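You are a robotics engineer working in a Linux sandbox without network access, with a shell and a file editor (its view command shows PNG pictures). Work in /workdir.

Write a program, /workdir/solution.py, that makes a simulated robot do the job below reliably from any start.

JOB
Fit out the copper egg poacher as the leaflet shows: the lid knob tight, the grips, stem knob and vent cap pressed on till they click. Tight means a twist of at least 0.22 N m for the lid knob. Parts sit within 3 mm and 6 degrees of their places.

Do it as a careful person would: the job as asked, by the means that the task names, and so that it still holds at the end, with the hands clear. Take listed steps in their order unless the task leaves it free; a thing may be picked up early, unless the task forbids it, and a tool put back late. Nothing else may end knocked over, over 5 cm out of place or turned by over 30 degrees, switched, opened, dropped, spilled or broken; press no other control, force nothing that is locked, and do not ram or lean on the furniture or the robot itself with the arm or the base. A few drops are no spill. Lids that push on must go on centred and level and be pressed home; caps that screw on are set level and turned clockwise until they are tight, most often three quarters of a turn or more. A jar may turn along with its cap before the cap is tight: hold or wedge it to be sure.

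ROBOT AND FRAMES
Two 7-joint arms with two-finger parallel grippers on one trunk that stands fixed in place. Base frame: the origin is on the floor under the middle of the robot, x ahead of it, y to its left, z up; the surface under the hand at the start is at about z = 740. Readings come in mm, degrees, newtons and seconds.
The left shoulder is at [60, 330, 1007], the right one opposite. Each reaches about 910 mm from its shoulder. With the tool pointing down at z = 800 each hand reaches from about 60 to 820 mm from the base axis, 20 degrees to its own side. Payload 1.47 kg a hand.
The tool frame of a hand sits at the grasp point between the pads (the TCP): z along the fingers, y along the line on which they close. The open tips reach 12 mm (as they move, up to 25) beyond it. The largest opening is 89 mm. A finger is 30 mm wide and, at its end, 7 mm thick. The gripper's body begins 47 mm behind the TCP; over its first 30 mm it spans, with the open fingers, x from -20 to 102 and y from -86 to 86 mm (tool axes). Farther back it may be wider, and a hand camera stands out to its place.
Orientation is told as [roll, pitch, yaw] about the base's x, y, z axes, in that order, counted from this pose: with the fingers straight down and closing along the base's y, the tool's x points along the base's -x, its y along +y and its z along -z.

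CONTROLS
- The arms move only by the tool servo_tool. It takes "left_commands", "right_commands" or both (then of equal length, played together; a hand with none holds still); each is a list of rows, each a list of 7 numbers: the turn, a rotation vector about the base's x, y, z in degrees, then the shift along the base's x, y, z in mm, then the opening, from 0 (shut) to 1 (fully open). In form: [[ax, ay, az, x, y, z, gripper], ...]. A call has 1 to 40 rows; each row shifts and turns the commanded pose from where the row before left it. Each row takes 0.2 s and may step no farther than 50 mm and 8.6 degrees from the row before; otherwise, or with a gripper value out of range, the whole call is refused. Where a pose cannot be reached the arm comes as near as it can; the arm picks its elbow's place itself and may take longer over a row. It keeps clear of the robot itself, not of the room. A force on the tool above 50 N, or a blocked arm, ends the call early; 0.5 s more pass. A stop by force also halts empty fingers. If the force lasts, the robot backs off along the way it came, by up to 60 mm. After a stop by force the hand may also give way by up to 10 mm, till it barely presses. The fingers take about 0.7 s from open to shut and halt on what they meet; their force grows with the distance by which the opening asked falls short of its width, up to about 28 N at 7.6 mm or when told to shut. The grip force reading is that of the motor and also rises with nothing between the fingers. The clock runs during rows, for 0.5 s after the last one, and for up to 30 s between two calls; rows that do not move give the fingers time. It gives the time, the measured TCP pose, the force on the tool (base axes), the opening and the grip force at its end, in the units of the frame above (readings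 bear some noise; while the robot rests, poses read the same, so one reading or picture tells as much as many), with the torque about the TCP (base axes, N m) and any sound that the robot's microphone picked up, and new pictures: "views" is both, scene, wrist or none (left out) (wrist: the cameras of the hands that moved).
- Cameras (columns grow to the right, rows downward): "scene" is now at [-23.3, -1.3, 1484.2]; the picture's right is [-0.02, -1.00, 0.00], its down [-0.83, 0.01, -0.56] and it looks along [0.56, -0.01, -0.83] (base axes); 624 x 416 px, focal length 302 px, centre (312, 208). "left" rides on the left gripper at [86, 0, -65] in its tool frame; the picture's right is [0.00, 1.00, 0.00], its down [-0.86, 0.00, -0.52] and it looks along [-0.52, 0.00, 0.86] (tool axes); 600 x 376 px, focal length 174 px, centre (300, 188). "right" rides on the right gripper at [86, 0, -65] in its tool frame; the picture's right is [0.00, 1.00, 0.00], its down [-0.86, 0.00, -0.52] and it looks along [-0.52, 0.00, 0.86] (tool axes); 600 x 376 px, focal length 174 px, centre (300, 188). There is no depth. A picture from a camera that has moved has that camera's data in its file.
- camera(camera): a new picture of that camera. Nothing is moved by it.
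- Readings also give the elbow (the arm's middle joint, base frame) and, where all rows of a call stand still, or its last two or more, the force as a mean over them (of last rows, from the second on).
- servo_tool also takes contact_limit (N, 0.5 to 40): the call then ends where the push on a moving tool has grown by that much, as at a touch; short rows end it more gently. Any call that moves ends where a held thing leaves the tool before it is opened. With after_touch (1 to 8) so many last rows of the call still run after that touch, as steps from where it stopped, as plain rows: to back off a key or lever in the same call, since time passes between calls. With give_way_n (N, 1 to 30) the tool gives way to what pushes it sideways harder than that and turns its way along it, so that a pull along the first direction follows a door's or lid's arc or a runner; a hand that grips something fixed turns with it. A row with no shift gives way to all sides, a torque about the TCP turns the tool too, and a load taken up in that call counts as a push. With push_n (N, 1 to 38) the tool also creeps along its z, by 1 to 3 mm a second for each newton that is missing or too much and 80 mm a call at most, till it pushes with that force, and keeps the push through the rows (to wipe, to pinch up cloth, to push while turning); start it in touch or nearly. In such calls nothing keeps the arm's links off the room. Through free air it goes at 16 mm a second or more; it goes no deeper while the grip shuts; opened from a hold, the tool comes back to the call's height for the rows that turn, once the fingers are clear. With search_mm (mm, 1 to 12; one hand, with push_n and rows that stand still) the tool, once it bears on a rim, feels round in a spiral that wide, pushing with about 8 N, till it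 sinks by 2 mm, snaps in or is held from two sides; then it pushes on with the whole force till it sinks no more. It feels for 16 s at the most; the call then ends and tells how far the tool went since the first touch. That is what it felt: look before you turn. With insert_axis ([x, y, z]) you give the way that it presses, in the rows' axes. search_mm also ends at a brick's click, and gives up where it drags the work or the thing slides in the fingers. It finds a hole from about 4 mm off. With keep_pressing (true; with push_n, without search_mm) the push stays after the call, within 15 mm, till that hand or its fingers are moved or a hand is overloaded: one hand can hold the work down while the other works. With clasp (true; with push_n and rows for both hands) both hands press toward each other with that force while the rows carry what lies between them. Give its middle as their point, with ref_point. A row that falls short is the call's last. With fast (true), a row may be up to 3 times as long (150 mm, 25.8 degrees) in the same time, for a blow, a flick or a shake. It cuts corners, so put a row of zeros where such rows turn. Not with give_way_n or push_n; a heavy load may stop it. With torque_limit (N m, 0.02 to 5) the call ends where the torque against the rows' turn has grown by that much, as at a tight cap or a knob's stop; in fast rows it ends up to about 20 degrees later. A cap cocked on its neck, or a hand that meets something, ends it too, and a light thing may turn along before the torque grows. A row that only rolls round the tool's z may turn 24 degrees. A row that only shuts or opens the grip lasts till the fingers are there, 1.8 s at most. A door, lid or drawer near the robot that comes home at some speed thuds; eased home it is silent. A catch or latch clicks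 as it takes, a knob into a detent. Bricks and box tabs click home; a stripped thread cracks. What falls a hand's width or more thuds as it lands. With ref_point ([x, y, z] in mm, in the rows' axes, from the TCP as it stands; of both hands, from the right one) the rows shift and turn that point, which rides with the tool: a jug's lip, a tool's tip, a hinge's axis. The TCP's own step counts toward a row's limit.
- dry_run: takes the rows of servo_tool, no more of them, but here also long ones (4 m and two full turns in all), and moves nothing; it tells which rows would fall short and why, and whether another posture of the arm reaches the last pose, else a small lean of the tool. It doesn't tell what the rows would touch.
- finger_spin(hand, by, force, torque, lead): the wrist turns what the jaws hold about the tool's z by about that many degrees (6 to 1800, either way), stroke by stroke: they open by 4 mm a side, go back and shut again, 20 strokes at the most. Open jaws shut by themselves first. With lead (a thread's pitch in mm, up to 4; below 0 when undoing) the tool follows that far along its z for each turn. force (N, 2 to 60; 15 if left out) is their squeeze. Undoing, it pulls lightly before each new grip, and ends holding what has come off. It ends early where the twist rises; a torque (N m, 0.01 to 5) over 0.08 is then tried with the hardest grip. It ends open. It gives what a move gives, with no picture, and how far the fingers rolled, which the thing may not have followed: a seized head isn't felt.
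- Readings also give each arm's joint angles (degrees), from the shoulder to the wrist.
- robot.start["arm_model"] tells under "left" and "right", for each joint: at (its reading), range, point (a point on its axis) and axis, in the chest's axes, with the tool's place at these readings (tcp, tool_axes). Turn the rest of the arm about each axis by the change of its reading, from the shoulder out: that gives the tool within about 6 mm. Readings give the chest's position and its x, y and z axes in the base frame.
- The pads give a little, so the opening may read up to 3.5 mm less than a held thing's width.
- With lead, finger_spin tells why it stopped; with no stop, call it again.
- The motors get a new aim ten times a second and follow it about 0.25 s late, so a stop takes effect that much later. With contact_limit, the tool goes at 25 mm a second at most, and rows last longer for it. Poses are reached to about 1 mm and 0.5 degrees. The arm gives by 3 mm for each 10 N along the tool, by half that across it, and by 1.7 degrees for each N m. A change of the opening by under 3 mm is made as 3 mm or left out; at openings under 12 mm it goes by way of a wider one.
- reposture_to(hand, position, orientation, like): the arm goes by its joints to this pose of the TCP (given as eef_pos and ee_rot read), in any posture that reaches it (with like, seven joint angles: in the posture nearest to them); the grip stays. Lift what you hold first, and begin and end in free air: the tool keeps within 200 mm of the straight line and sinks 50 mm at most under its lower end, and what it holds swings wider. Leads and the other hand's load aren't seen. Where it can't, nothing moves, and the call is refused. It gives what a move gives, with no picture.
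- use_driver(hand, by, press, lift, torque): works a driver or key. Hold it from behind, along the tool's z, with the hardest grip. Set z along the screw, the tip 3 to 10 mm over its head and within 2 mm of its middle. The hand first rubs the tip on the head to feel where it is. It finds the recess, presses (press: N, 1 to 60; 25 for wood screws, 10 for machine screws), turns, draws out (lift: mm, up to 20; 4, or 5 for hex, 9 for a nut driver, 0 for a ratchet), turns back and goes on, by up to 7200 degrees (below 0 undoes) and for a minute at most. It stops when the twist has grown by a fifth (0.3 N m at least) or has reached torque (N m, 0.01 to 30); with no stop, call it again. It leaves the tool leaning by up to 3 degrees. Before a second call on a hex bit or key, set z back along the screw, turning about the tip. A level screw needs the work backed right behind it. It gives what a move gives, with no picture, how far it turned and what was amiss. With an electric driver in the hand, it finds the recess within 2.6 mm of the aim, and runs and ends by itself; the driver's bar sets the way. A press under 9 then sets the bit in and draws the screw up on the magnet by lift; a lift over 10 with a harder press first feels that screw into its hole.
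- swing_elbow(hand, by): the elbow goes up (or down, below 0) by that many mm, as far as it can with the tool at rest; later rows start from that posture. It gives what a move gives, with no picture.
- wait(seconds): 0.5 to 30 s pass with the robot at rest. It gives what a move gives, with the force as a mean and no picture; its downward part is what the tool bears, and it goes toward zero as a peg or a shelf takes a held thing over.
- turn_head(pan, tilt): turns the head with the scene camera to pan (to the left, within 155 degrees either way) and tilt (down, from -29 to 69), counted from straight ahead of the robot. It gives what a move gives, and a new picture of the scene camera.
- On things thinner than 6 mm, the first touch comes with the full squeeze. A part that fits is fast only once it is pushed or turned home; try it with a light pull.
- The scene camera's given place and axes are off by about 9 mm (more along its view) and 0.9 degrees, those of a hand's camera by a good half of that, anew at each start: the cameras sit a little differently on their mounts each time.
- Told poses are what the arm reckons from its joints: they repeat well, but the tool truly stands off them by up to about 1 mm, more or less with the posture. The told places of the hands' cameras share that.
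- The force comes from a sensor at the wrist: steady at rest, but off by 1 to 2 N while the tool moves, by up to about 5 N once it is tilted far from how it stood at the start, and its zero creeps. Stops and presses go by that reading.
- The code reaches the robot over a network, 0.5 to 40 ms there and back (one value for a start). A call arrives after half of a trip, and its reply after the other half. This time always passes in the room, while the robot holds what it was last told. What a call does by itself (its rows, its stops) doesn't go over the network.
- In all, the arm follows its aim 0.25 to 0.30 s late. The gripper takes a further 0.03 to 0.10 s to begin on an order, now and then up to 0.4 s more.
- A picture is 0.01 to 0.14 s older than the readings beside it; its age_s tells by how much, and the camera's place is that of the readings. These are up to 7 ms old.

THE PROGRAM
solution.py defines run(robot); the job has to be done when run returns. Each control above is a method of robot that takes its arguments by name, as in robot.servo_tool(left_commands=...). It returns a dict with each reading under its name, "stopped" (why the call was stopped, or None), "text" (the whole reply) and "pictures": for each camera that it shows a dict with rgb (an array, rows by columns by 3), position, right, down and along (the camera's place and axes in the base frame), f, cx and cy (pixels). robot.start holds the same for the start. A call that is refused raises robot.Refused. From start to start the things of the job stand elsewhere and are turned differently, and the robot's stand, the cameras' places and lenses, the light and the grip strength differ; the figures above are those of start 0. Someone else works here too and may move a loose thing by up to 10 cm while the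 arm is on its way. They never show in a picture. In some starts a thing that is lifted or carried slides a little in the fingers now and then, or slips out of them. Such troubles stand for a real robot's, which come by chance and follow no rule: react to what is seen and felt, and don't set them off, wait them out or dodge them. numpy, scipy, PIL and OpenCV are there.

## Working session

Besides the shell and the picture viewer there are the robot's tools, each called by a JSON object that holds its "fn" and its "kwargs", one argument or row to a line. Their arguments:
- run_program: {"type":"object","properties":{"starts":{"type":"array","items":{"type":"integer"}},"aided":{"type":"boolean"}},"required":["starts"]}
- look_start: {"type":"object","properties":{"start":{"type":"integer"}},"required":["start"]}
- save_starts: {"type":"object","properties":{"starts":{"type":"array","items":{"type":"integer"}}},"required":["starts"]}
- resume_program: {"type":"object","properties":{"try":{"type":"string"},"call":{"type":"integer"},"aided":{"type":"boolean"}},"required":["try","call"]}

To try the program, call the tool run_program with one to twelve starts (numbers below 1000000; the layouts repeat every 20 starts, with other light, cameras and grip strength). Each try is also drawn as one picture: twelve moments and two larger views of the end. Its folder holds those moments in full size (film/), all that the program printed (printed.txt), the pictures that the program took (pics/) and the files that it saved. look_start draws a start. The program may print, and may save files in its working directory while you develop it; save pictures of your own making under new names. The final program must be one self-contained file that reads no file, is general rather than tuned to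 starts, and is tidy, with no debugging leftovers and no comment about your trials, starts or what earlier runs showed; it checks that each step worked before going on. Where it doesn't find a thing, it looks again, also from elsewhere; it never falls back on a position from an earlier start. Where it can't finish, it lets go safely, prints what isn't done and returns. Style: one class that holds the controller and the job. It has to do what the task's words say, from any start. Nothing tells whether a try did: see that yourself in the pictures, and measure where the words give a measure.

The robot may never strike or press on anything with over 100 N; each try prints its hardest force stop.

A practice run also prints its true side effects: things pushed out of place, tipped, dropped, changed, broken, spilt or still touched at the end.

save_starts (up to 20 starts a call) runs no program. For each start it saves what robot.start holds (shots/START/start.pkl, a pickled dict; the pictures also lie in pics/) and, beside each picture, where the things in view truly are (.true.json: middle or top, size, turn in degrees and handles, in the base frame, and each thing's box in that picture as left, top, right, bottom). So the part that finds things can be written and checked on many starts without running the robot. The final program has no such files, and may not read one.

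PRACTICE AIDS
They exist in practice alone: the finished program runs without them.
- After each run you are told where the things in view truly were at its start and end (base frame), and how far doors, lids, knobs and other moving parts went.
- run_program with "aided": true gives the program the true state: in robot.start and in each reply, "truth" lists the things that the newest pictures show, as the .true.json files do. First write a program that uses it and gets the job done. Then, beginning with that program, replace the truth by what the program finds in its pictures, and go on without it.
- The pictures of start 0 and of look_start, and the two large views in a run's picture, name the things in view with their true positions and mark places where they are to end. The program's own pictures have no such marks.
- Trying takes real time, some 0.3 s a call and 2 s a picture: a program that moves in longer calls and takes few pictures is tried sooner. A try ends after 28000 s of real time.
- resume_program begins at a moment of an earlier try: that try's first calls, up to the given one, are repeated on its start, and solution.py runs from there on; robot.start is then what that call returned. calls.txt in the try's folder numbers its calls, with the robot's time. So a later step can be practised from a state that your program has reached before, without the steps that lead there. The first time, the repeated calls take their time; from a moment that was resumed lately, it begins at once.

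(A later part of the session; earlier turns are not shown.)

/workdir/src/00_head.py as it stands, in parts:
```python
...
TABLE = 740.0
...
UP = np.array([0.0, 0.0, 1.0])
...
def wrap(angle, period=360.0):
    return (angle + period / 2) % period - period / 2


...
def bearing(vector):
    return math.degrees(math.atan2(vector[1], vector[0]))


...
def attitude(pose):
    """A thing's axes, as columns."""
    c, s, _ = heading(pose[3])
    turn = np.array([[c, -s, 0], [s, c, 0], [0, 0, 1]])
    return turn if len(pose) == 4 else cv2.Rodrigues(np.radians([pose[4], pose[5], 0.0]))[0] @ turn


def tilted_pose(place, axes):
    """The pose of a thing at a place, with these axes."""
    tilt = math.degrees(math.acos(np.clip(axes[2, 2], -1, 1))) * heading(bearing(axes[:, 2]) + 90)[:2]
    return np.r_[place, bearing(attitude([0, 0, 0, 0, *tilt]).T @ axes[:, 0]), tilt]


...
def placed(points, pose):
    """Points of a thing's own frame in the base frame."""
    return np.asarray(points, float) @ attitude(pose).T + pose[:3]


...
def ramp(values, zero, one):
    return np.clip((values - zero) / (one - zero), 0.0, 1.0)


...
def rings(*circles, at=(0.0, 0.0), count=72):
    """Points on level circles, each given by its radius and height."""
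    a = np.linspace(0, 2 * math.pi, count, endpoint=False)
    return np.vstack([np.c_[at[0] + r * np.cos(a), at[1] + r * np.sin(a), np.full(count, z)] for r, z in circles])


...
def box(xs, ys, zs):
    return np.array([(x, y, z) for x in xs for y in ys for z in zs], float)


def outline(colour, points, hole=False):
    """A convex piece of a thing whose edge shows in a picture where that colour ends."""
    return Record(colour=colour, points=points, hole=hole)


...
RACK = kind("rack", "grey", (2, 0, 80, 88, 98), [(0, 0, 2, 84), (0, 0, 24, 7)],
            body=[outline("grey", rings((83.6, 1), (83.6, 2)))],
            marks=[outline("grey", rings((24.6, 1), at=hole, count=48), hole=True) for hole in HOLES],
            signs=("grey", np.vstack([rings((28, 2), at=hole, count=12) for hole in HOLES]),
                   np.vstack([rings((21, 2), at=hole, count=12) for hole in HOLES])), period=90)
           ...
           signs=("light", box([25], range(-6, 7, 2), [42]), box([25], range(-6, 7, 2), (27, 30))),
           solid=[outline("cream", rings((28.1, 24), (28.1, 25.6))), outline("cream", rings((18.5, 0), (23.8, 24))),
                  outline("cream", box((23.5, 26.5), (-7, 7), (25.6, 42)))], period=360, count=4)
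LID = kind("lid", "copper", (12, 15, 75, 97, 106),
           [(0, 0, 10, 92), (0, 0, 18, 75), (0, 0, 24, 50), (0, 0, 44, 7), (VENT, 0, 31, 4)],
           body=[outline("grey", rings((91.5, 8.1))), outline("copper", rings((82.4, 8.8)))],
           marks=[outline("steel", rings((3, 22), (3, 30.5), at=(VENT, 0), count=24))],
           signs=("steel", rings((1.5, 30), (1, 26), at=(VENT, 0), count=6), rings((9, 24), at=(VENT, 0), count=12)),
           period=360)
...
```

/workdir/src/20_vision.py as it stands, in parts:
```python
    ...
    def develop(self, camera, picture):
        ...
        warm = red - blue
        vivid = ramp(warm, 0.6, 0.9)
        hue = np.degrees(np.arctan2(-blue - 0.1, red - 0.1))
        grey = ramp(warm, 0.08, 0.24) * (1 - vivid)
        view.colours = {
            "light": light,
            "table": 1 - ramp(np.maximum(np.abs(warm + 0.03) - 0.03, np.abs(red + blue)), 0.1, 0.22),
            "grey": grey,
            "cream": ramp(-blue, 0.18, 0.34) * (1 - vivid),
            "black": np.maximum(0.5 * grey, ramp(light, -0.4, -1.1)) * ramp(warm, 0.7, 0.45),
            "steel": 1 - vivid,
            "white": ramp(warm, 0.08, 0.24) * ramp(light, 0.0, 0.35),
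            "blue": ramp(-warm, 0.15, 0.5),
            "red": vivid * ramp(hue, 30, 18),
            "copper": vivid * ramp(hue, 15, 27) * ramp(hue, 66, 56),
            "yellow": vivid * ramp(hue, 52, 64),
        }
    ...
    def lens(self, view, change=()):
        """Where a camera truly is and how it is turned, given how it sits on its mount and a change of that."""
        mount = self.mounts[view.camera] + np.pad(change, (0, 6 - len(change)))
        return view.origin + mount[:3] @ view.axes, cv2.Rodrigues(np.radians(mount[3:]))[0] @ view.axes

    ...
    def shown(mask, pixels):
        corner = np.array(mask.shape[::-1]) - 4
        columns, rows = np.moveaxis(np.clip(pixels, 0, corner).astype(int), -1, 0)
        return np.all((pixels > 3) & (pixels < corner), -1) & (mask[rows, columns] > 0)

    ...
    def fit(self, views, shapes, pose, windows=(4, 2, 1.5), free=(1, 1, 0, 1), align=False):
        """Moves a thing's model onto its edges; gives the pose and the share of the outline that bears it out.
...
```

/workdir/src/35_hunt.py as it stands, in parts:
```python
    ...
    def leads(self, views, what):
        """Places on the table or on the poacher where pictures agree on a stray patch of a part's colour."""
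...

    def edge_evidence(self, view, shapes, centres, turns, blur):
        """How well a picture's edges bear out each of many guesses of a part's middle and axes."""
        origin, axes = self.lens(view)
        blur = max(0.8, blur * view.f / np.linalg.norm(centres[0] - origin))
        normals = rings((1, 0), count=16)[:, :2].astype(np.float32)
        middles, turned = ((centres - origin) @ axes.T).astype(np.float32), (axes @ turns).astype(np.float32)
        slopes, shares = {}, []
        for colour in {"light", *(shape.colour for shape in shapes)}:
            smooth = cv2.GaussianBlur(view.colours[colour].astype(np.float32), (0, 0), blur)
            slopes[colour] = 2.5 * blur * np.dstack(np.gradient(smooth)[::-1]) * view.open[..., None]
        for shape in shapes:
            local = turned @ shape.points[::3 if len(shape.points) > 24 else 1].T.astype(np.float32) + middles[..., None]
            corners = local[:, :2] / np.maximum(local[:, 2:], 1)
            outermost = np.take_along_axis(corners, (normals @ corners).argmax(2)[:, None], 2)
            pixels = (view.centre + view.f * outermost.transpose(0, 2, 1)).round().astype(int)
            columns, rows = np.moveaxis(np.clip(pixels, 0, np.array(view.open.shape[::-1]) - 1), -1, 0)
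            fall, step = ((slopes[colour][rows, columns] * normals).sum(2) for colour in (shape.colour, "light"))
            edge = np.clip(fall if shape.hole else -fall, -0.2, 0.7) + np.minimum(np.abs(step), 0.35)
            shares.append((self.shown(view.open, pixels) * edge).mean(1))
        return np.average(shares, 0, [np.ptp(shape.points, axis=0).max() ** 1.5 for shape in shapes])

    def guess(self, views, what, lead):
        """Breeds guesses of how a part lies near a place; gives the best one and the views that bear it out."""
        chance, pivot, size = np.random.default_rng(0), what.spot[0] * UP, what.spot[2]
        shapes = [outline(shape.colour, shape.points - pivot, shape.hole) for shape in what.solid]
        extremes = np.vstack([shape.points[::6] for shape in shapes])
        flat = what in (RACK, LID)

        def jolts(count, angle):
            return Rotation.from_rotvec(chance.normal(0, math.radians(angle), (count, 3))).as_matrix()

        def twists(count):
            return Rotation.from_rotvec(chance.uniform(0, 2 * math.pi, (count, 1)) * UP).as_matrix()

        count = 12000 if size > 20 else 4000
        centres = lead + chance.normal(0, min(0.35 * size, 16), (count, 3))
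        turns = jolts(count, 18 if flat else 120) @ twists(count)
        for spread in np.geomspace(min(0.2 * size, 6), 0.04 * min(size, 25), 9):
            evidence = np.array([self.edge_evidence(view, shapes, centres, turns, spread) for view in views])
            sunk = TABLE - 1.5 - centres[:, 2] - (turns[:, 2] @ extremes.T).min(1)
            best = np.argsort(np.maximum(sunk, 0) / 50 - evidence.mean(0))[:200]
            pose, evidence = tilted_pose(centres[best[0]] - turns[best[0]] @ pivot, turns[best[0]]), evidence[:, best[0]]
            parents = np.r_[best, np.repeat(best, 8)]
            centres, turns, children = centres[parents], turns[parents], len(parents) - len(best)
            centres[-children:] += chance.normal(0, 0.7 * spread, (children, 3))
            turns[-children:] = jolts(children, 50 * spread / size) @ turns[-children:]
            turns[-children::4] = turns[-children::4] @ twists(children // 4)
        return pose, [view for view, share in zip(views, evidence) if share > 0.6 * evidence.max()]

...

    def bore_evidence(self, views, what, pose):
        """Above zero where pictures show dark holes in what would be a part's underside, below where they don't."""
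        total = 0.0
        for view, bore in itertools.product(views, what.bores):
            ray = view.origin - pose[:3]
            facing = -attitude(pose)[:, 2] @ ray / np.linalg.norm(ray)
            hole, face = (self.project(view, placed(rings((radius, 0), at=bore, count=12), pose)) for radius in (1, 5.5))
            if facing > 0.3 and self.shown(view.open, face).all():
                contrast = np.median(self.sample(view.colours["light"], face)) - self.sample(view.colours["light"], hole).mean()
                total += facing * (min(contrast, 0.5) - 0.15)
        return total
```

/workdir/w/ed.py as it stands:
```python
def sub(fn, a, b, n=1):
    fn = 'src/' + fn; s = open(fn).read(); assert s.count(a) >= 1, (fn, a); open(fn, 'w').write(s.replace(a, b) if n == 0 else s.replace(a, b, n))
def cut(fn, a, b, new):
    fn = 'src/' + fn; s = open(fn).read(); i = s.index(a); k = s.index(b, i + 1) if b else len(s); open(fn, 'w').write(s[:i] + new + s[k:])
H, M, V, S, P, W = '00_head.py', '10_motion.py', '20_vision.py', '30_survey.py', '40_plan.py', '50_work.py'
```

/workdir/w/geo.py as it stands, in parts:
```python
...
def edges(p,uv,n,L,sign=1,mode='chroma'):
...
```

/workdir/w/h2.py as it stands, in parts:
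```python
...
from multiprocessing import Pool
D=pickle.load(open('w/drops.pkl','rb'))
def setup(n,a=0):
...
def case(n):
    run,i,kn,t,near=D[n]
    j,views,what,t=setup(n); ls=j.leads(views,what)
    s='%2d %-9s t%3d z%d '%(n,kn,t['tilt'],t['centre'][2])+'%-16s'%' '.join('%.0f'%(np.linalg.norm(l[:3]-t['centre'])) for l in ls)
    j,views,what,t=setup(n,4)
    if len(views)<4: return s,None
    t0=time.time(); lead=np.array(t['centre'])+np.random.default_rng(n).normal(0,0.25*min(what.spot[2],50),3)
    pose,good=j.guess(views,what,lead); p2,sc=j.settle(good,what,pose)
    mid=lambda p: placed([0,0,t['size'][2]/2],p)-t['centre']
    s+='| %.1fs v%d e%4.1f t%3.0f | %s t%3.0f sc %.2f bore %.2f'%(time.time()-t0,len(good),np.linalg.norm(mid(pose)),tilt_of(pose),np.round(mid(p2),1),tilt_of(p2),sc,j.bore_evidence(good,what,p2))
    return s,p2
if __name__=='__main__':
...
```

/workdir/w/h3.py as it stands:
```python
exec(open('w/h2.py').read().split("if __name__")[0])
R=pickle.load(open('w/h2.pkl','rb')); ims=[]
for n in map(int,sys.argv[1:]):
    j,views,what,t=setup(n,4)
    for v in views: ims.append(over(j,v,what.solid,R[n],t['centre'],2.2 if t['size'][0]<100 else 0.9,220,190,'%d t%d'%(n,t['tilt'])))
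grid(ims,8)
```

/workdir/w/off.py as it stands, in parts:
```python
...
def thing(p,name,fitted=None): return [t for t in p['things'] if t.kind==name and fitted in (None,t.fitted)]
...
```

View /workdir/w/a.png

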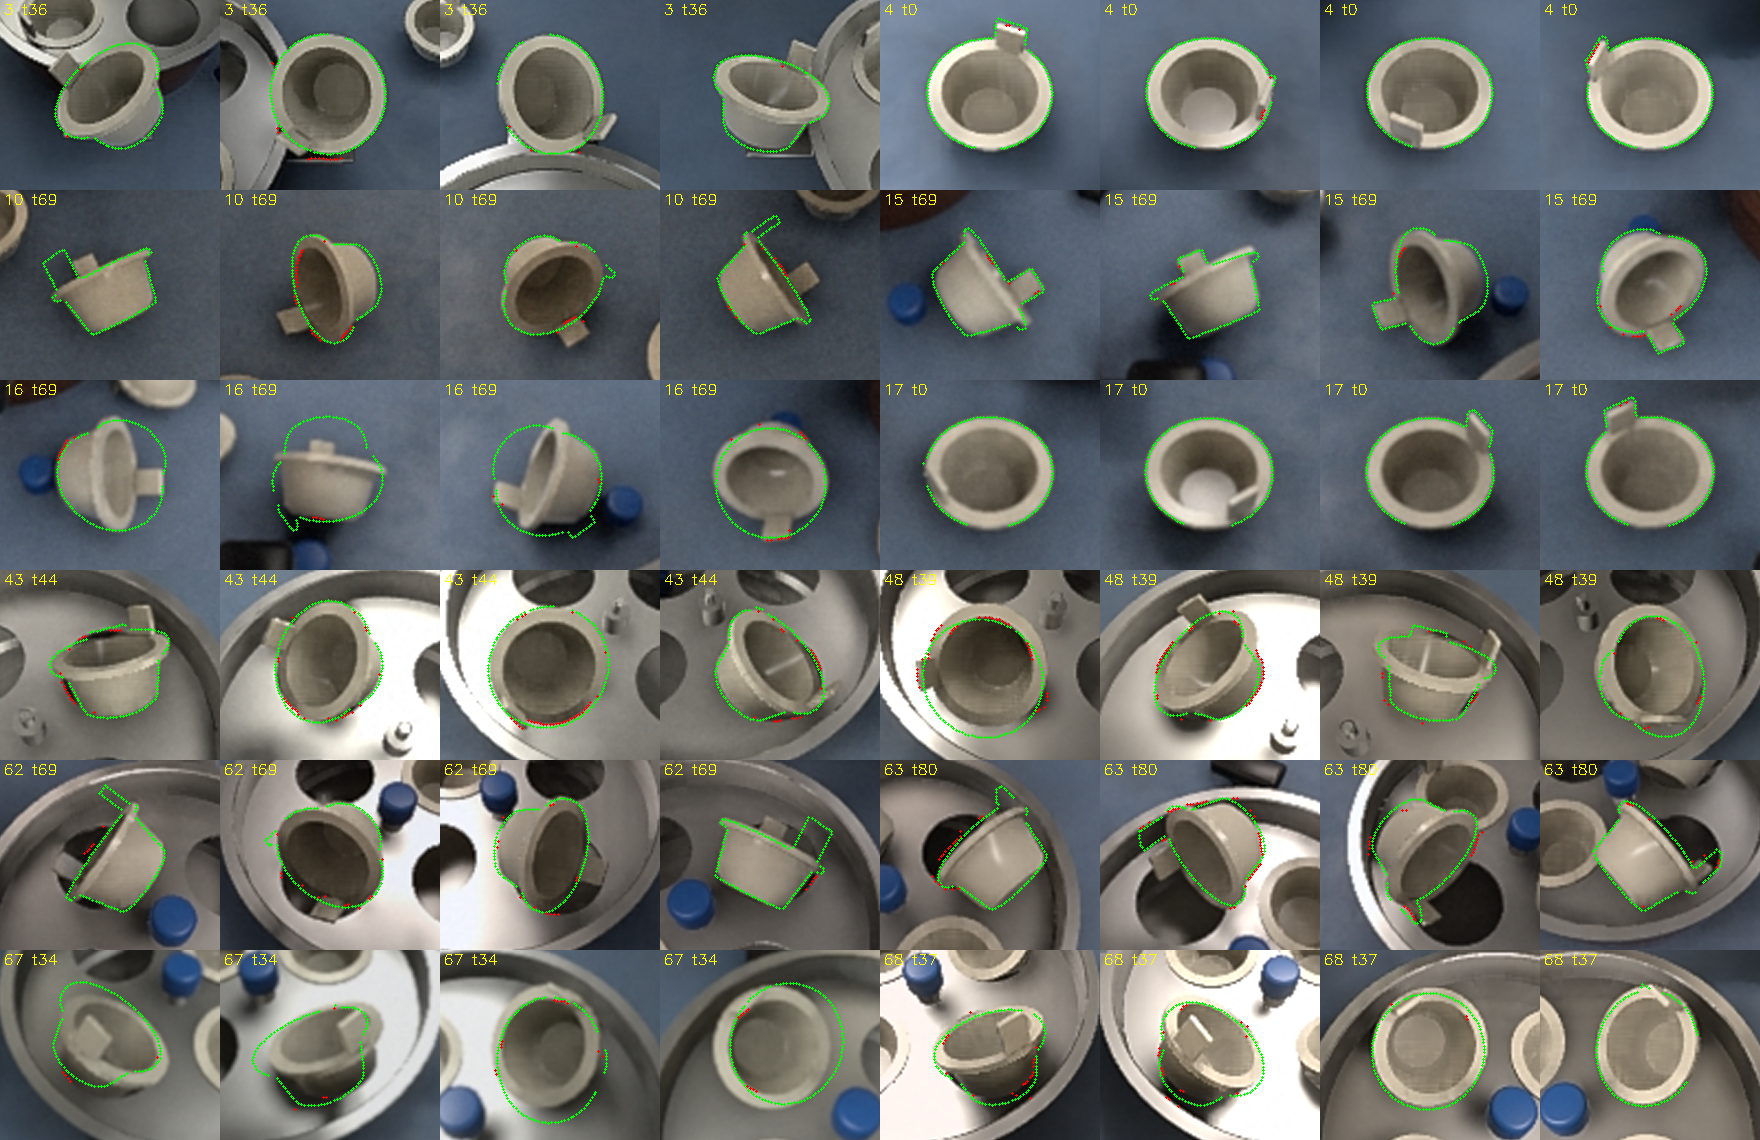

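```bash
cd /workdir && export OMP_NUM_THREADS=1 OPENBLAS_NUM_THREADS=1 && python3 - <<'E'
exec(open('w/ed.py').read())
U='35_hunt.py'
sub(V,'ramp(-blue, 0.18, 0.34)','ramp(-blue, 0.08, 0.33)')
sub(H,'''           solid=[outline("cream", rings((28.1, 24), (28.1, 25.6))), outline("cream", rings((18.5, 0), (23.8, 24))),
                  outline("cream", box((23.5, 26.5), (-7, 7), (25.6, 42)))], period=360, count=4)''','''           solid=[outline("cream", rings((28.1, 24), (28.1, 25.6))), outline("cream", rings((18.5, 0), (23.8, 24))),
                  outline(None, rings((22.3, 25.6))), outline("cream", box((23.5, 26.5), (-7, 7), (25.6, 42)))],
           period=360, count=4)''')
cut(U,'    def edge_evidence(','    def bore_evidence(','''    def edge_evidence(self, view, shapes, centres, turns, blur):
        """How well a picture's edges bear out each of many guesses of a part's middle and axes."""
        origin, axes = self.lens(view)
        blur = max(0.8, blur * view.f / np.linalg.norm(centres[0] - origin))
        middles, turned = ((centres - origin) @ axes.T).astype(np.float32), (axes @ turns).astype(np.float32)
        ways = rings((1, 0), count=16)[:, :2].astype(np.float32)
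        slopes, total, length = {}, 0.0, 0.0
        for colour in {"light", *(shape.colour for shape in shapes if shape.colour)}:
            smooth = cv2.GaussianBlur(view.colours[colour].astype(np.float32), (0, 0), blur)
            slopes[colour] = 2.5 * blur * np.dstack(np.gradient(smooth)[::-1]) * view.open[..., None]
        for shape in shapes:
            local = turned @ shape.points[::3 if len(shape.points) > 24 else 1].T.astype(np.float32) + middles[..., None]
            corners = view.f * local[:, :2] / np.maximum(local[:, 2:], 1)
            corners = np.take_along_axis(corners, (ways @ corners).argmax(2)[:, None], 2).transpose(0, 2, 1)
            sides = np.roll(corners, -1, 1) - corners
            normals, lengths = sides[..., ::-1] * np.float32([1, -1]), np.linalg.norm(sides, axis=2)
            for share in (0.2, 0.8):
                pixels = (view.centre + corners + share * sides).round().astype(int)
                columns, rows = np.moveaxis(np.clip(pixels, 0, np.array(view.open.shape[::-1]) - 1), -1, 0)
                edge = np.minimum(np.abs((slopes["light"][rows, columns] * normals).sum(2)), 0.3 * lengths)
                if shape.colour:
                    fall = (slopes[shape.colour][rows, columns] * normals).sum(2) * (1 if shape.hole else -1)
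                    edge += np.clip(fall, -0.2 * lengths, 0.7 * lengths)
                total, length = total + (edge * self.shown(view.open, pixels)).sum(1), length + lengths.sum(1)
        return total / np.maximum(length, 1)

    def guess(self, views, what, lead):
        """Breeds guesses of how a part lies near a place; gives the best one and how well each view bears it out."""
        chance, pivot, size = np.random.default_rng(0), what.spot[0] * UP, what.spot[2]
        shapes = [outline(shape.colour, shape.points - pivot, shape.hole) for shape in what.solid]
        extremes = np.vstack([shape.points[::3] for shape in shapes])

        def jolts(count, angle):
            return Rotation.from_rotvec(chance.normal(0, math.radians(angle), (count, 3))).as_matrix()

        def twists(count):
            return Rotation.from_rotvec(chance.uniform(0, 2 * math.pi, (count, 1)) * UP).as_matrix()

        count = 12000 if size > 20 else 4000
        centres = lead + chance.normal(0, min(0.35 * size, 16), (count, 3))
        turns = jolts(count, 18 if what in (RACK, LID) else 120) @ twists(count)
        for spread in np.geomspace(min(0.15 * size, 6), 0.03 * min(size, 25), 10):
            evidence = np.array([self.edge_evidence(view, shapes, centres, turns, spread) for view in views])
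            sunk = TABLE - 1.5 - centres[:, 2] - (turns[:, 2] @ extremes.T).min(1)
            best = np.argsort(np.maximum(sunk, 0) / 50 - evidence.mean(0))[:200]
            pose, evidence = tilted_pose(centres[best[0]] - turns[best[0]] @ pivot, turns[best[0]]), evidence[:, best[0]]
            parents = np.r_[best, np.repeat(best, 8)]
            centres, turns, children = centres[parents], turns[parents], len(parents) - len(best)
            centres[-children:] += chance.normal(0, 0.8 * spread, (children, 3))
            turns[-children:] = jolts(children, 60 * spread / size) @ turns[-children:]
            turns[-children::4] = turns[-children::4] @ twists(children // 4)
        return pose, evidence

    def settle(self, views, what, pose):
        """Fits a part's model, turned freely, to its edges."""
        axes, pivot = attitude(pose), what.spot[0] * UP
        shapes = [outline(None if what.colour == "grey" else shape.colour, (shape.points - pivot) @ axes.T, shape.hole)
                  for shape in what.solid]
        found, score = self.fit(views, shapes, np.r_[placed(pivot, pose), 0, 0, 0], (2.5, 2, 1.5, 1.5), [1] * 6)
        axes = attitude(found) @ axes
        pose = tilted_pose(found[:3] - axes @ pivot, axes)
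        if what.period == 360:
            turns = np.array([attitude(pose + [0, 0, 0, turn, 0, 0]) for turn in range(0, 360, 2)])
            pose[3] += 2 * sum(self.edge_evidence(view, what.solid[-1:], np.tile(pose[:3], (180, 1)), turns, 0.8)
                               for view in views).argmax()
        return pose, score

''')
s=open('w/h2.py').read()
s=s.replace("pose,good=j.guess(views,what,lead);","pose,ev=j.guess(views,what,lead); good=[v for v,e in zip(views,ev) if e>0.4*ev.max()];").replace("s+='| %.1fs","s+='ev %.2f '%ev.mean()+'| %.1fs")
open('w/h2.py','w').write(s)
E
C="3 4 9 10 15 16 17 30 33 42 43 47 48 50 52 62 63 65 67 68"; python3 w/h2.py $C; python3 w/h3.py 3 30 10 15 16 52 43 48 62 63 67 68
```

```text
 3 egg cup   t 36 z820 11 37 91 52     ev 0.32 | 5.4s v4 e 2.0 t 36 | [ 0.2 -0.6  1.7] t 34 sc 0.80 bore 0.00
 4 egg cup   t  0 z761 4 136 161 199   ev 0.38 | 5.1s v4 e 0.7 t  2 | [-0.  -0.2  1. ] t  0 sc 0.95 bore 0.00
 9 egg cup   t  0 z761 9 167 211 41    ev 0.37 | 4.5s v4 e 1.1 t  2 | [1.3 0.3 1. ] t  1 sc 0.93 bore 0.00
10 egg cup   t 69 z765 86 7 188 155    ev 0.34 | 4.3s v4 e 2.3 t 71 | [ 1.6 -1.4 -0.1] t 67 sc 0.69 bore 0.00
15 egg cup   t 69 z765 12 93 115 209   ev 0.31 | 4.7s v4 e 2.4 t 73 | [-0.3 -1.   0.2] t 69 sc 0.79 bore 0.00
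16 egg cup   t 69 z765 9 82 175 144    ev 0.28 | 4.3s v4 e 1.3 t 67 | [-0.3 -0.6  0.2] t 67 sc 0.70 bore 0.00
17 egg cup   t  0 z761 6 149 39 195    ev 0.36 | 4.3s v4 e 0.6 t  1 | [ 0.3 -0.2  1.5] t  0 sc 0.93 bore 0.00
30 egg cup   t  0 z782 8 40 41 45      ev 0.22 | 4.6s v4 e 1.3 t  1 | [ 0.7 -0.6  0.9] t  1 sc 0.78 bore 0.00
33 egg cup   t  0 z782 6 40 43 47      ev 0.26 | 4.4s v4 e 1.0 t  3 | [-0.2  0.4  2.3] t  1 sc 0.81 bore 0.00
42 egg cup   t  0 z761 15 35 262 89    ev 0.36 | 3.8s v4 e 1.8 t  1 | [-1.6 -0.9  1.7] t  1 sc 0.93 bore 0.00
43 egg cup   t 44 z795 10 174 50 135   ev 0.24 | 4.0s v4 e 3.2 t 43 | [-0.7 -2.5  2.2] t 44 sc 0.63 bore 0.00
47 egg cup   t  0 z761 16 35 131 119   ev 0.33 | 4.1s v4 e 1.1 t  2 | [-0.4  0.4  1.2] t  1 sc 0.85 bore 0.00
48 egg cup   t 39 z796 10 143 38 113   ev 0.23 | 4.1s v4 e 1.5 t 38 | [-0.9 -0.5  0.5] t 39 sc 0.68 bore 0.00
50 egg cup   t  0 z782 6 40 47 44      ev 0.26 | 4.5s v4 e 1.4 t  1 | [ 0.6 -0.9  1.8] t  1 sc 0.91 bore 0.00
52 egg cup   t 37 z796 8 50 115 144    ev 0.21 | 4.7s v4 e 1.9 t112 | [-0.   0.8 -2.1] t118 sc 0.44 bore 0.00
62 egg cup   t 69 z800 7 54 79 90      ev 0.24 | 4.4s v4 e 2.0 t 68 | [0.1 0.7 0.3] t 68 sc 0.66 bore 0.00
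63 egg cup   t 80 z807 15 94 61 68     ev 0.22 | 4.8s v4 e59.0 t157 | [ 18.7  52.2 -18.1] t174 sc 0.64 bore 0.00
65 egg cup   t  0 z782 17 36 52 128    ev 0.23 | 4.8s v4 e 1.3 t  2 | [-0.  -0.1  2.2] t  0 sc 0.85 bore 0.00
67 egg cup   t 34 z796 6 51 119 154    ev 0.21 | 4.1s v4 e 2.1 t 31 | [-1.6 -1.   0.9] t 34 sc 0.79 bore 0.00
68 egg cup   t 37 z796 89 67 9 50      ev 0.25 | 4.3s v4 e 0.9 t 32 | [-0.3  1.2  1. ] t 37 sc 0.85 bore 0.00
```

View /workdir/w/a.png

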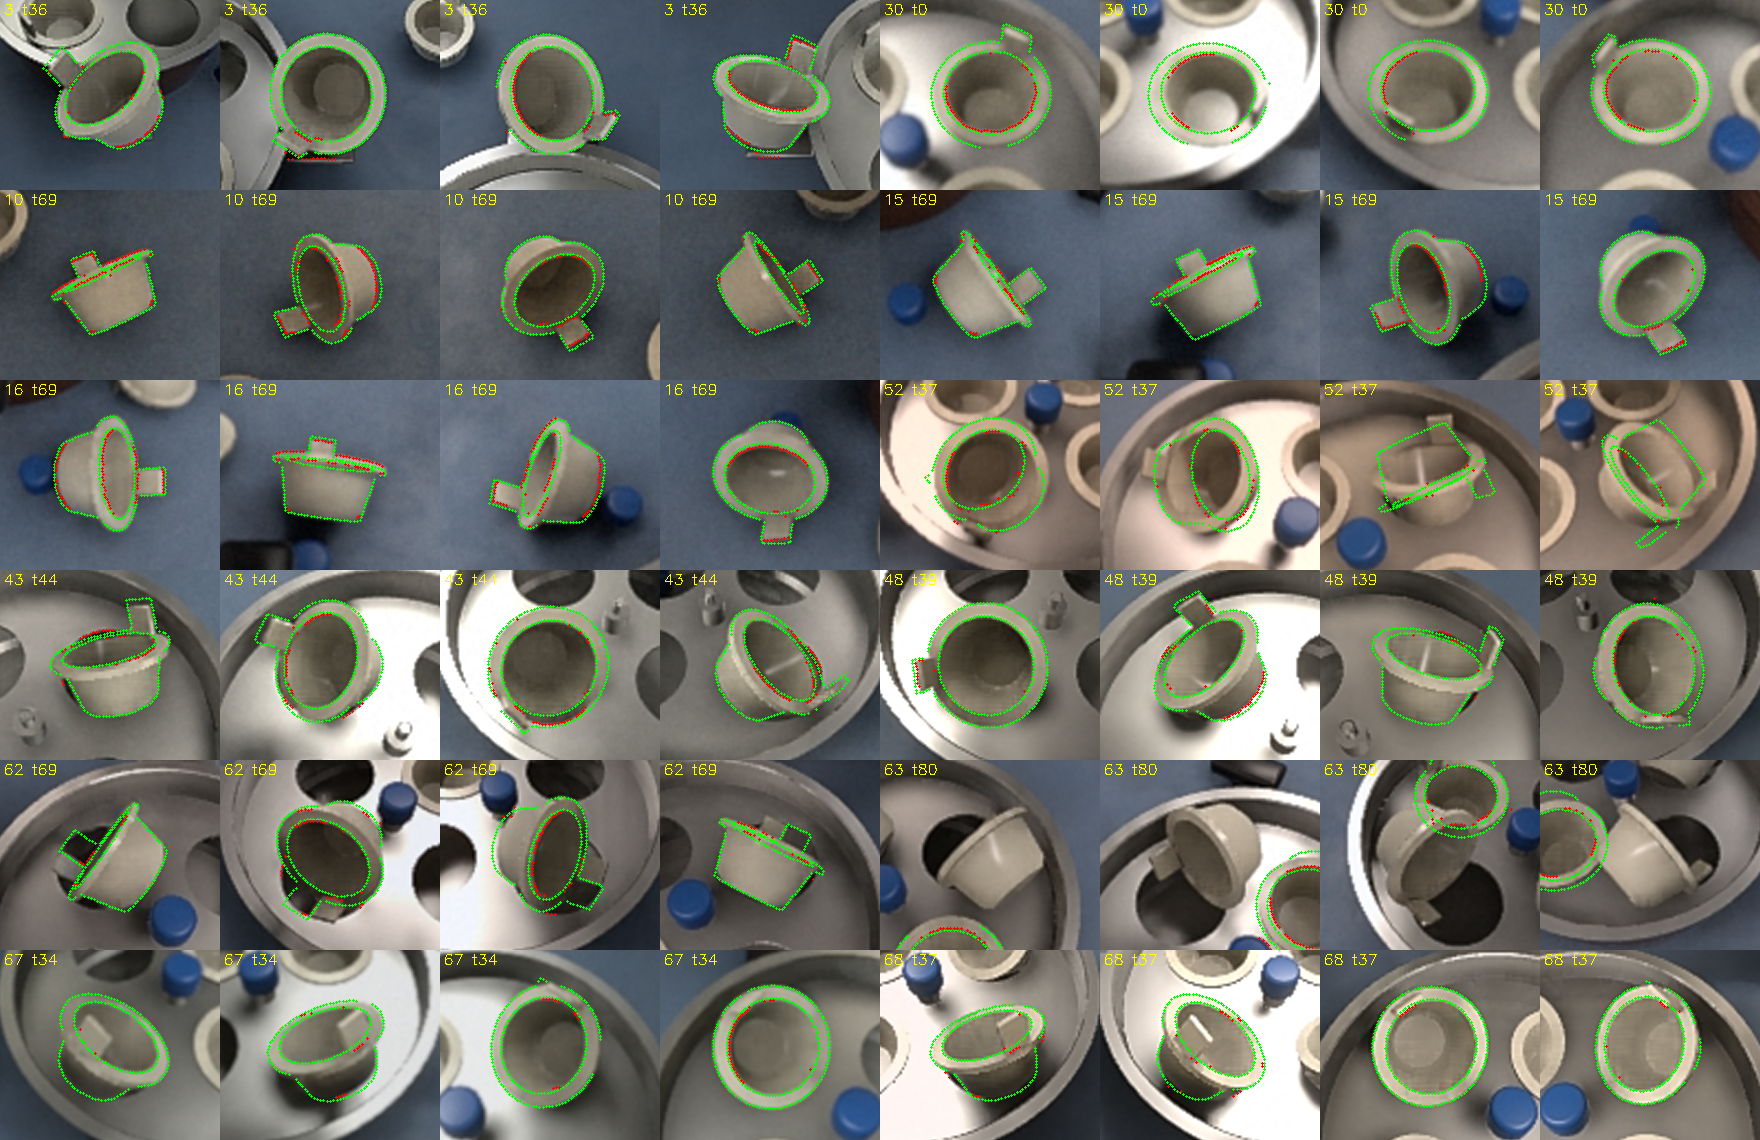

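```bash
cd /workdir && export OMP_NUM_THREADS=1 OPENBLAS_NUM_THREADS=1 && python3 - <<'E'
exec(open('w/ed.py').read())
U='35_hunt.py'
sub(H,'''rings((18.5, 0), (23.8, 24))),
                  outline(None, rings((22.3, 25.6))), outline("cream", box((23.5, 26.5), (-7, 7), (25.6, 42)))],''','''rings((18.2, 0.5), (23.6, 24))),
                  outline(None, rings((21.7, 25.6))), outline(None, box((23.5, 26.5), (-7, 7), (25.6, 41.5)))],''')
cut(U,'        for spread in np.geomspace','            pose, evidence = tilted_pose','''        for quota, spread in zip(np.geomspace(6, 60, 11), np.geomspace(min(0.15 * size, 6), 0.03 * min(size, 25), 11)):
            evidence = np.array([self.edge_evidence(view, shapes, centres, turns, spread) for view in views])
            sunk = TABLE - 1.5 - centres[:, 2] - (turns[:, 2] @ extremes.T).min(1)
            taken = np.linalg.norm(centres[:, None] - others, axis=2).min(1) < 0.8 * size
            order = np.argsort(np.maximum(sunk, 0) / 50 + taken - evidence.mean(0))[:1500]
            ways = (turns[order, :, 2] * (12 if flat else 2.2)).round() @ [1, 50, 2500]
            best = order[np.tril(ways[:, None] == ways).sum(1) <= quota][:200]
''')
sub(U,'''        turns = jolts(count, 18 if what in (RACK, LID) else 120) @ twists(count)''','''        turns = jolts(count, 18 if flat else 120) @ twists(count)''')
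sub(U,'''        extremes = np.vstack([shape.points[::3] for shape in shapes])
''','''        extremes, flat = np.vstack([shape.points[::3] for shape in shapes]), what in (RACK, LID)
        others = np.array([UP] + [placed(pivot, thing.pose) for thing in self.things if thing.kind is what])
''')
cut(U,'            pose[3] += 2 * sum(','        return pose, score','''            evidence = sum(self.edge_evidence(view, what.solid[-1:], np.tile(pose[:3], (180, 1)), turns, 0.7)
                           for view in views)
            pose[3] += 2 * np.argmax(evidence - gaussian_filter1d(evidence, 8, mode="wrap"))
''')
s=open('w/h2.py').read()
s=s.replace("    return s,p2","    return s+(' yaw %.0f'%wrap(bearing(attitude(p2)[:,0])-t['yaw'],what.period) if what.period else ''),p2")
open('w/h2.py','w').write(s)
E
C="3 4 9 10 15 16 17 30 33 42 43 47 48 50 52 62 63 65 67 68"; python3 w/h2.py $C; python3 w/h3.py 52 62 63 67
```

```text
 3 egg cup   t 36 z820 11 37 91 52     ev 0.31 | 5.0s v4 e 1.8 t 32 | [ 0.4 -0.6  1.9] t 35 sc 0.85 bore 0.00 yaw -0
 4 egg cup   t  0 z761 4 140 162 199   ev 0.36 | 5.2s v4 e 0.3 t  2 | [-0.  -0.2  1.1] t  0 sc 0.89 bore 0.00 yaw -2
 9 egg cup   t  0 z761 9 167 211 41    ev 0.37 | 4.6s v4 e 1.6 t  3 | [1.2 0.2 1.1] t  1 sc 0.91 bore 0.00 yaw 2
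10 egg cup   t 69 z765 86 7 188 155    ev 0.30 | 4.8s v4 e 2.9 t 68 | [ 1.4 -1.1 -0.3] t 67 sc 0.71 bore 0.00 yaw -0
15 egg cup   t 69 z765 12 93 115 197   ev 0.28 | 4.3s v4 e 2.0 t 68 | [-0.1 -0.9 -0.1] t 69 sc 0.71 bore 0.00 yaw -0
16 egg cup   t 69 z765 9 82 175 144    ev 0.28 | 4.5s v4 e 1.9 t 64 | [-0.7 -0.5  0.9] t 68 sc 0.73 bore 0.00 yaw 1
17 egg cup   t  0 z761 6 149 39 195    ev 0.35 | 4.3s v4 e 1.2 t  2 | [ 0.3 -0.2  1.5] t  0 sc 0.90 bore 0.00 yaw 3
30 egg cup   t  0 z782 8 41 40 45      ev 0.21 | 4.5s v4 e 1.1 t  1 | [ 0.8 -0.6  1. ] t  1 sc 0.69 bore 0.00 yaw -0
33 egg cup   t  0 z782 6 40 43 47      ev 0.25 | 4.6s v4 e 1.2 t  4 | [-0.1  0.4  2.3] t  0 sc 0.80 bore 0.00 yaw 1
42 egg cup   t  0 z761 15 35 262 89    ev 0.35 | 4.3s v4 e 1.7 t  0 | [-1.6 -0.9  1.7] t  1 sc 0.90 bore 0.00 yaw 1
43 egg cup   t 44 z795 10 174 50 135   ev 0.24 | 4.3s v4 e 2.0 t 42 | [-0.6 -1.9  1.8] t 43 sc 0.69 bore 0.00 yaw -0
47 egg cup   t  0 z761 16 35 131 119   ev 0.32 | 5.3s v4 e 0.9 t  1 | [-0.4  0.4  1.2] t  1 sc 0.79 bore 0.00 yaw -1
48 egg cup   t 39 z796 10 143 38 113   ev 0.22 | 4.5s v4 e 1.3 t 37 | [-0.9 -0.5  0.6] t 40 sc 0.73 bore 0.00 yaw -0
50 egg cup   t  0 z782 6 40 47 44      ev 0.26 | 4.7s v4 e 2.0 t  3 | [ 0.6 -0.9  1.9] t  0 sc 0.92 bore 0.00 yaw -2
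52 egg cup   t 37 z796 8 50 115 144    ev 0.21 | 4.5s v4 e 2.0 t113 | [ 0.1 -0.2 -0.9] t120 sc 0.41 bore 0.00 yaw -27
62 egg cup   t 69 z800 7 54 79 90      ev 0.23 | 4.7s v4 e 2.1 t 67 | [-0.1  0.8  0.2] t 68 sc 0.59 bore 0.00 yaw -78
63 egg cup   t 80 z807 15 94 61 68     ev 0.21 | 4.6s v4 e11.8 t 67 | [ 2.8 -0.8 10. ] t 69 sc 0.31 bore 0.00 yaw -2
65 egg cup   t  0 z782 17 36 52 128    ev 0.24 | 4.6s v4 e 0.4 t  1 | [ 0.  -0.1  2.2] t  0 sc 0.87 bore 0.00 yaw -1
67 egg cup   t 34 z796 6 51 119 154    ev 0.22 | 4.5s v4 e 1.9 t 31 | [-1.6 -1.   1. ] t 35 sc 0.82 bore 0.00 yaw 3
68 egg cup   t 37 z796 89 67 9 50      ev 0.25 | 4.8s v4 e 0.9 t 32 | [-0.3  1.1  1. ] t 37 sc 0.85 bore 0.00 yaw -1
```

View /workdir/w/a.png

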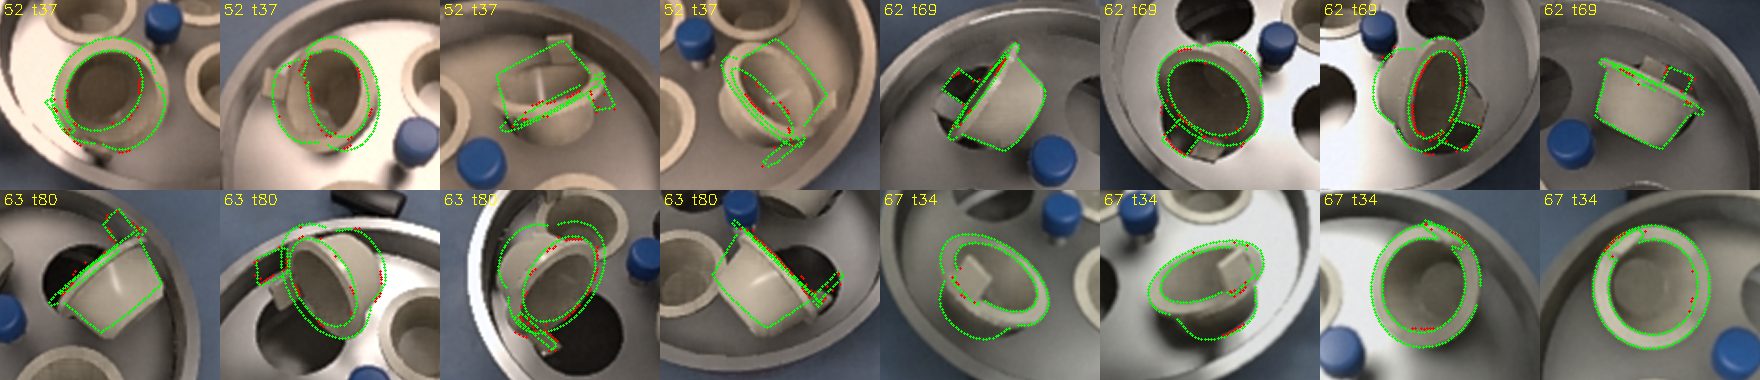

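```bash
cd /workdir && export OMP_NUM_THREADS=1 OPENBLAS_NUM_THREADS=1 && python3 - <<'E'
exec(open('w/ed.py').read())
U='35_hunt.py'
cut(U,'    def edge_evidence(','    def settle(','''    def edge_evidence(self, view, shapes, centres, turns, blur):
        """How well a picture's edges bear out each of many guesses of a part's middle and axes."""
        origin, axes = self.lens(view)
        blur = max(0.8, blur * view.f / np.linalg.norm(centres[0] - origin))
        middles, turned = ((centres - origin) @ axes.T).astype(np.float32), (axes @ turns).astype(np.float32)
        ways = rings((1, 0), count=16)[:, :2].astype(np.float32)
        slopes, total, length = {}, 0.0, 0.0
        for colour in {"light", *(shape.colour for shape in shapes if shape.colour)}:
            down, right = np.gradient(cv2.GaussianBlur(view.colours[colour].astype(np.float32), (0, 0), blur))
            slopes[colour] = (right + 1j * down) * np.float32(2.5 * blur) * view.open
        steps = slopes["light"] ** 2 / (np.abs(slopes["light"]) ** 2 + EPS ** 2)
        for shape in shapes:
            local = turned @ shape.points[::3 if len(shape.points) > 24 else 1].T.astype(np.float32) + middles[..., None]
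            corners = view.f * local[:, :2] / np.maximum(local[:, 2:], 1)
            corners = np.take_along_axis(corners[:, 0] + 1j * corners[:, 1], (ways @ corners).argmax(2), 1)
            sides = np.roll(corners, -1, 1) - corners
            lengths = np.abs(sides) + 1e-6
            against = 1j * sides.conj() / lengths
            for share in (0.2, 0.8):
                pixels = corners + share * sides
                at = tuple(np.clip(part + centre + 0.5, 0, size - 1).astype(int) for part, centre, size
                           in zip((pixels.imag, pixels.real), view.centre[::-1], view.open.shape))
                edge = WL * (steps[at] * against ** 2).real
                if shape.colour:
                    edge += np.clip((slopes[shape.colour][at] * against).real * (1 if shape.hole else -1), -0.2, 0.7)
                total, length = total + (edge * lengths).sum(1), length + lengths.sum(1)
        return total / length

    def guesses(self, views, what, lead):
        """Breeds guesses of how a part lies near a place; gives the best unlike ones, with the views that show them."""
        chance, pivot, size = np.random.default_rng(0), what.spot[0] * UP, what.spot[2]
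        shapes = [outline(shape.colour, shape.points - pivot, shape.hole) for shape in what.solid]
        extremes, flat = np.vstack([shape.points[::3] for shape in shapes]), what in (RACK, LID)
        others = np.array([UP] + [placed(pivot, thing.pose) for thing in self.things if thing.kind is what])

        def jolts(count, angle):
            return Rotation.from_rotvec(chance.normal(0, math.radians(angle), (count, 3))).as_matrix()

        def twists(count):
            return Rotation.from_rotvec(chance.uniform(0, 2 * math.pi, (count, 1)) * UP).as_matrix()

        count = 16000 if size > 20 else 4000
        centres = lead + chance.normal(0, min(0.35 * size, 16), (count, 3))
        turns = jolts(count, 18 if flat else 120) @ twists(count)
        for quota, spread in zip(np.geomspace(5, 25, 11), np.geomspace(min(0.12 * size, 6), 0.03 * min(size, 25), 11)):
            evidence = np.array([self.edge_evidence(view, shapes, centres, turns, spread) for view in views])
            sunk = TABLE - 1.5 - centres[:, 2] - (turns[:, 2] @ extremes.T).min(1)
            taken = np.linalg.norm(centres[:, None] - others, axis=2).min(1) < 0.8 * size
            order = np.argsort(np.maximum(sunk, 0) / 50 + taken - evidence.mean(0))[:1500]
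            ways = (turns[order, :, 2] * (8 if flat else 1.8)).round() @ [1, 50, 2500]
            ranks = np.tril(ways[:, None] == ways).sum(1)
            found = [(tilted_pose(centres[k] - turns[k] @ pivot, turns[k]), evidence[:, k]) for k in order[ranks == 1][:6]]
            best = order[ranks <= quota][:200]
            parents = np.r_[best, np.repeat(best, 8)]
            centres, turns, children = centres[parents], turns[parents], len(parents) - len(best)
            centres[-children:] += chance.normal(0, 0.9 * spread, (children, 3))
            turns[-children:] = jolts(children, 60 * spread / size) @ turns[-children:]
            turns[-children::4] = turns[-children::4] @ twists(children // 4)
        return found

''')
s=open('w/h2.py').read()
a=s.index("    pose,ev=j.guess"); b=s.index("    mid=lambda")
s=s[:a]+'''    c=[]
    for pose,ev in j.guesses(views,what,lead):
        good=[v for v,e in zip(views,ev) if e>=min(ev.max(),0.3*ev.max())]; p2,sc=j.settle(good,what,pose); c.append((sc+ev.mean()*2,pose,ev,good,p2,sc))
    k=max(range(len(c)),key=lambda k:c[k][0]); _,pose,ev,good,p2,sc=c[k]; s+='k%d '%k
'''+s[b:]
s=s.replace("D=pickle","EPS,WL=eval(os.environ.get('PP','0.1,0.3'))\nD=pickle",1).replace("+'%-16s'%' '.join('%.0f'%(np.linalg.norm(l[:3]-t['centre'])) for l in ls)","").replace("; ls=j.leads(views,what)","")
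open('w/h2.py','w').write(s)
E
C="10 16 30 43 48 52 62 63 67 68"; for pp in 0.1,0.3 0.05,0.4; do PP=$pp python3 w/h2.py $C; done
```

```text
10 egg cup   t 69 z765 k0 ev 0.29 | 4.7s v4 e 3.3 t 71 | [ 1.4 -1.1 -0.3] t 67 sc 0.71 bore 0.00 yaw -0
16 egg cup   t 69 z765 k0 ev 0.26 | 4.8s v4 e 3.2 t 67 | [-0.7 -0.5  0.8] t 69 sc 0.79 bore 0.00 yaw 1
30 egg cup   t  0 z782 k0 ev 0.21 | 4.3s v4 e 0.9 t  0 | [ 0.8 -0.5  0.9] t  1 sc 0.72 bore 0.00 yaw 2
43 egg cup   t 44 z795 k0 ev 0.21 | 4.1s v4 e 2.6 t 40 | [-0.6 -1.9  1.8] t 43 sc 0.65 bore 0.00 yaw -1
48 egg cup   t 39 z796 k0 ev 0.21 | 4.6s v4 e 1.5 t 37 | [-0.9 -0.5  0.6] t 40 sc 0.73 bore 0.00 yaw -0
52 egg cup   t 37 z796 k2 ev 0.18 | 5.0s v4 e 1.6 t 35 | [ 0.9 -1.1  1.2] t 37 sc 0.72 bore 0.00 yaw -2
62 egg cup   t 69 z800 k0 ev 0.21 | 4.7s v4 e 1.4 t 69 | [-0.1  0.8  0.3] t 68 sc 0.65 bore 0.00 yaw -71
63 egg cup   t 80 z807 k0 ev 0.15 | 4.3s v4 e 3.5 t 78 | [ 0.5 -0.9 -0.3] t 81 sc 0.71 bore 0.00 yaw 1
67 egg cup   t 34 z796 k4 ev 0.18 | 4.6s v4 e 3.0 t 22 | [-1.6 -1.   1. ] t 35 sc 0.89 bore 0.00 yaw 2
68 egg cup   t 37 z796 k2 ev 0.22 | 5.2s v4 e 1.4 t 33 | [-0.3  1.1  1. ] t 37 sc 0.82 bore 0.00 yaw -0
10 egg cup   t 69 z765 k0 ev 0.38 | 4.2s v4 e 2.2 t 70 | [ 1.4 -1.1 -0.3] t 67 sc 0.71 bore 0.00 yaw -0
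16 egg cup   t 69 z765 k0 ev 0.35 | 4.4s v4 e 1.8 t 64 | [-0.2 -0.7 -0.2] t 67 sc 0.70 bore 0.00 yaw -3
30 egg cup   t  0 z782 k0 ev 0.31 | 4.0s v4 e 1.6 t  1 | [ 0.7 -0.6  1. ] t  1 sc 0.71 bore 0.00 yaw -1
43 egg cup   t 44 z795 k0 ev 0.32 | 3.9s v4 e 2.4 t 44 | [-0.6 -1.9  1.8] t 43 sc 0.69 bore 0.00 yaw -2
48 egg cup   t 39 z796 k0 ev 0.29 | 5.5s v4 e 1.4 t 37 | [-0.9 -0.5  0.6] t 40 sc 0.73 bore 0.00 yaw -0
52 egg cup   t 37 z796 k0 ev 0.27 | 5.6s v4 e 0.9 t 37 | [ 0.9 -1.1  1.2] t 37 sc 0.72 bore 0.00 yaw -2
62 egg cup   t 69 z800 k0 ev 0.28 | 4.3s v4 e 2.6 t 69 | [-0.1  0.8  0.2] t 67 sc 0.67 bore 0.00 yaw -70
63 egg cup   t 80 z807 k1 ev 0.21 | 4.1s v4 e 4.5 t 71 | [ 0.5 -0.9 -0.1] t 80 sc 0.74 bore 0.00 yaw 2
67 egg cup   t 34 z796 k1 ev 0.31 | 4.7s v4 e 1.8 t 32 | [-1.6 -1.   1. ] t 35 sc 0.85 bore 0.00 yaw -70
68 egg cup   t 37 z796 k0 ev 0.32 | 4.6s v4 e 1.5 t 32 | [-0.3  1.1  1. ] t 37 sc 0.88 bore 0.00 yaw 2
```

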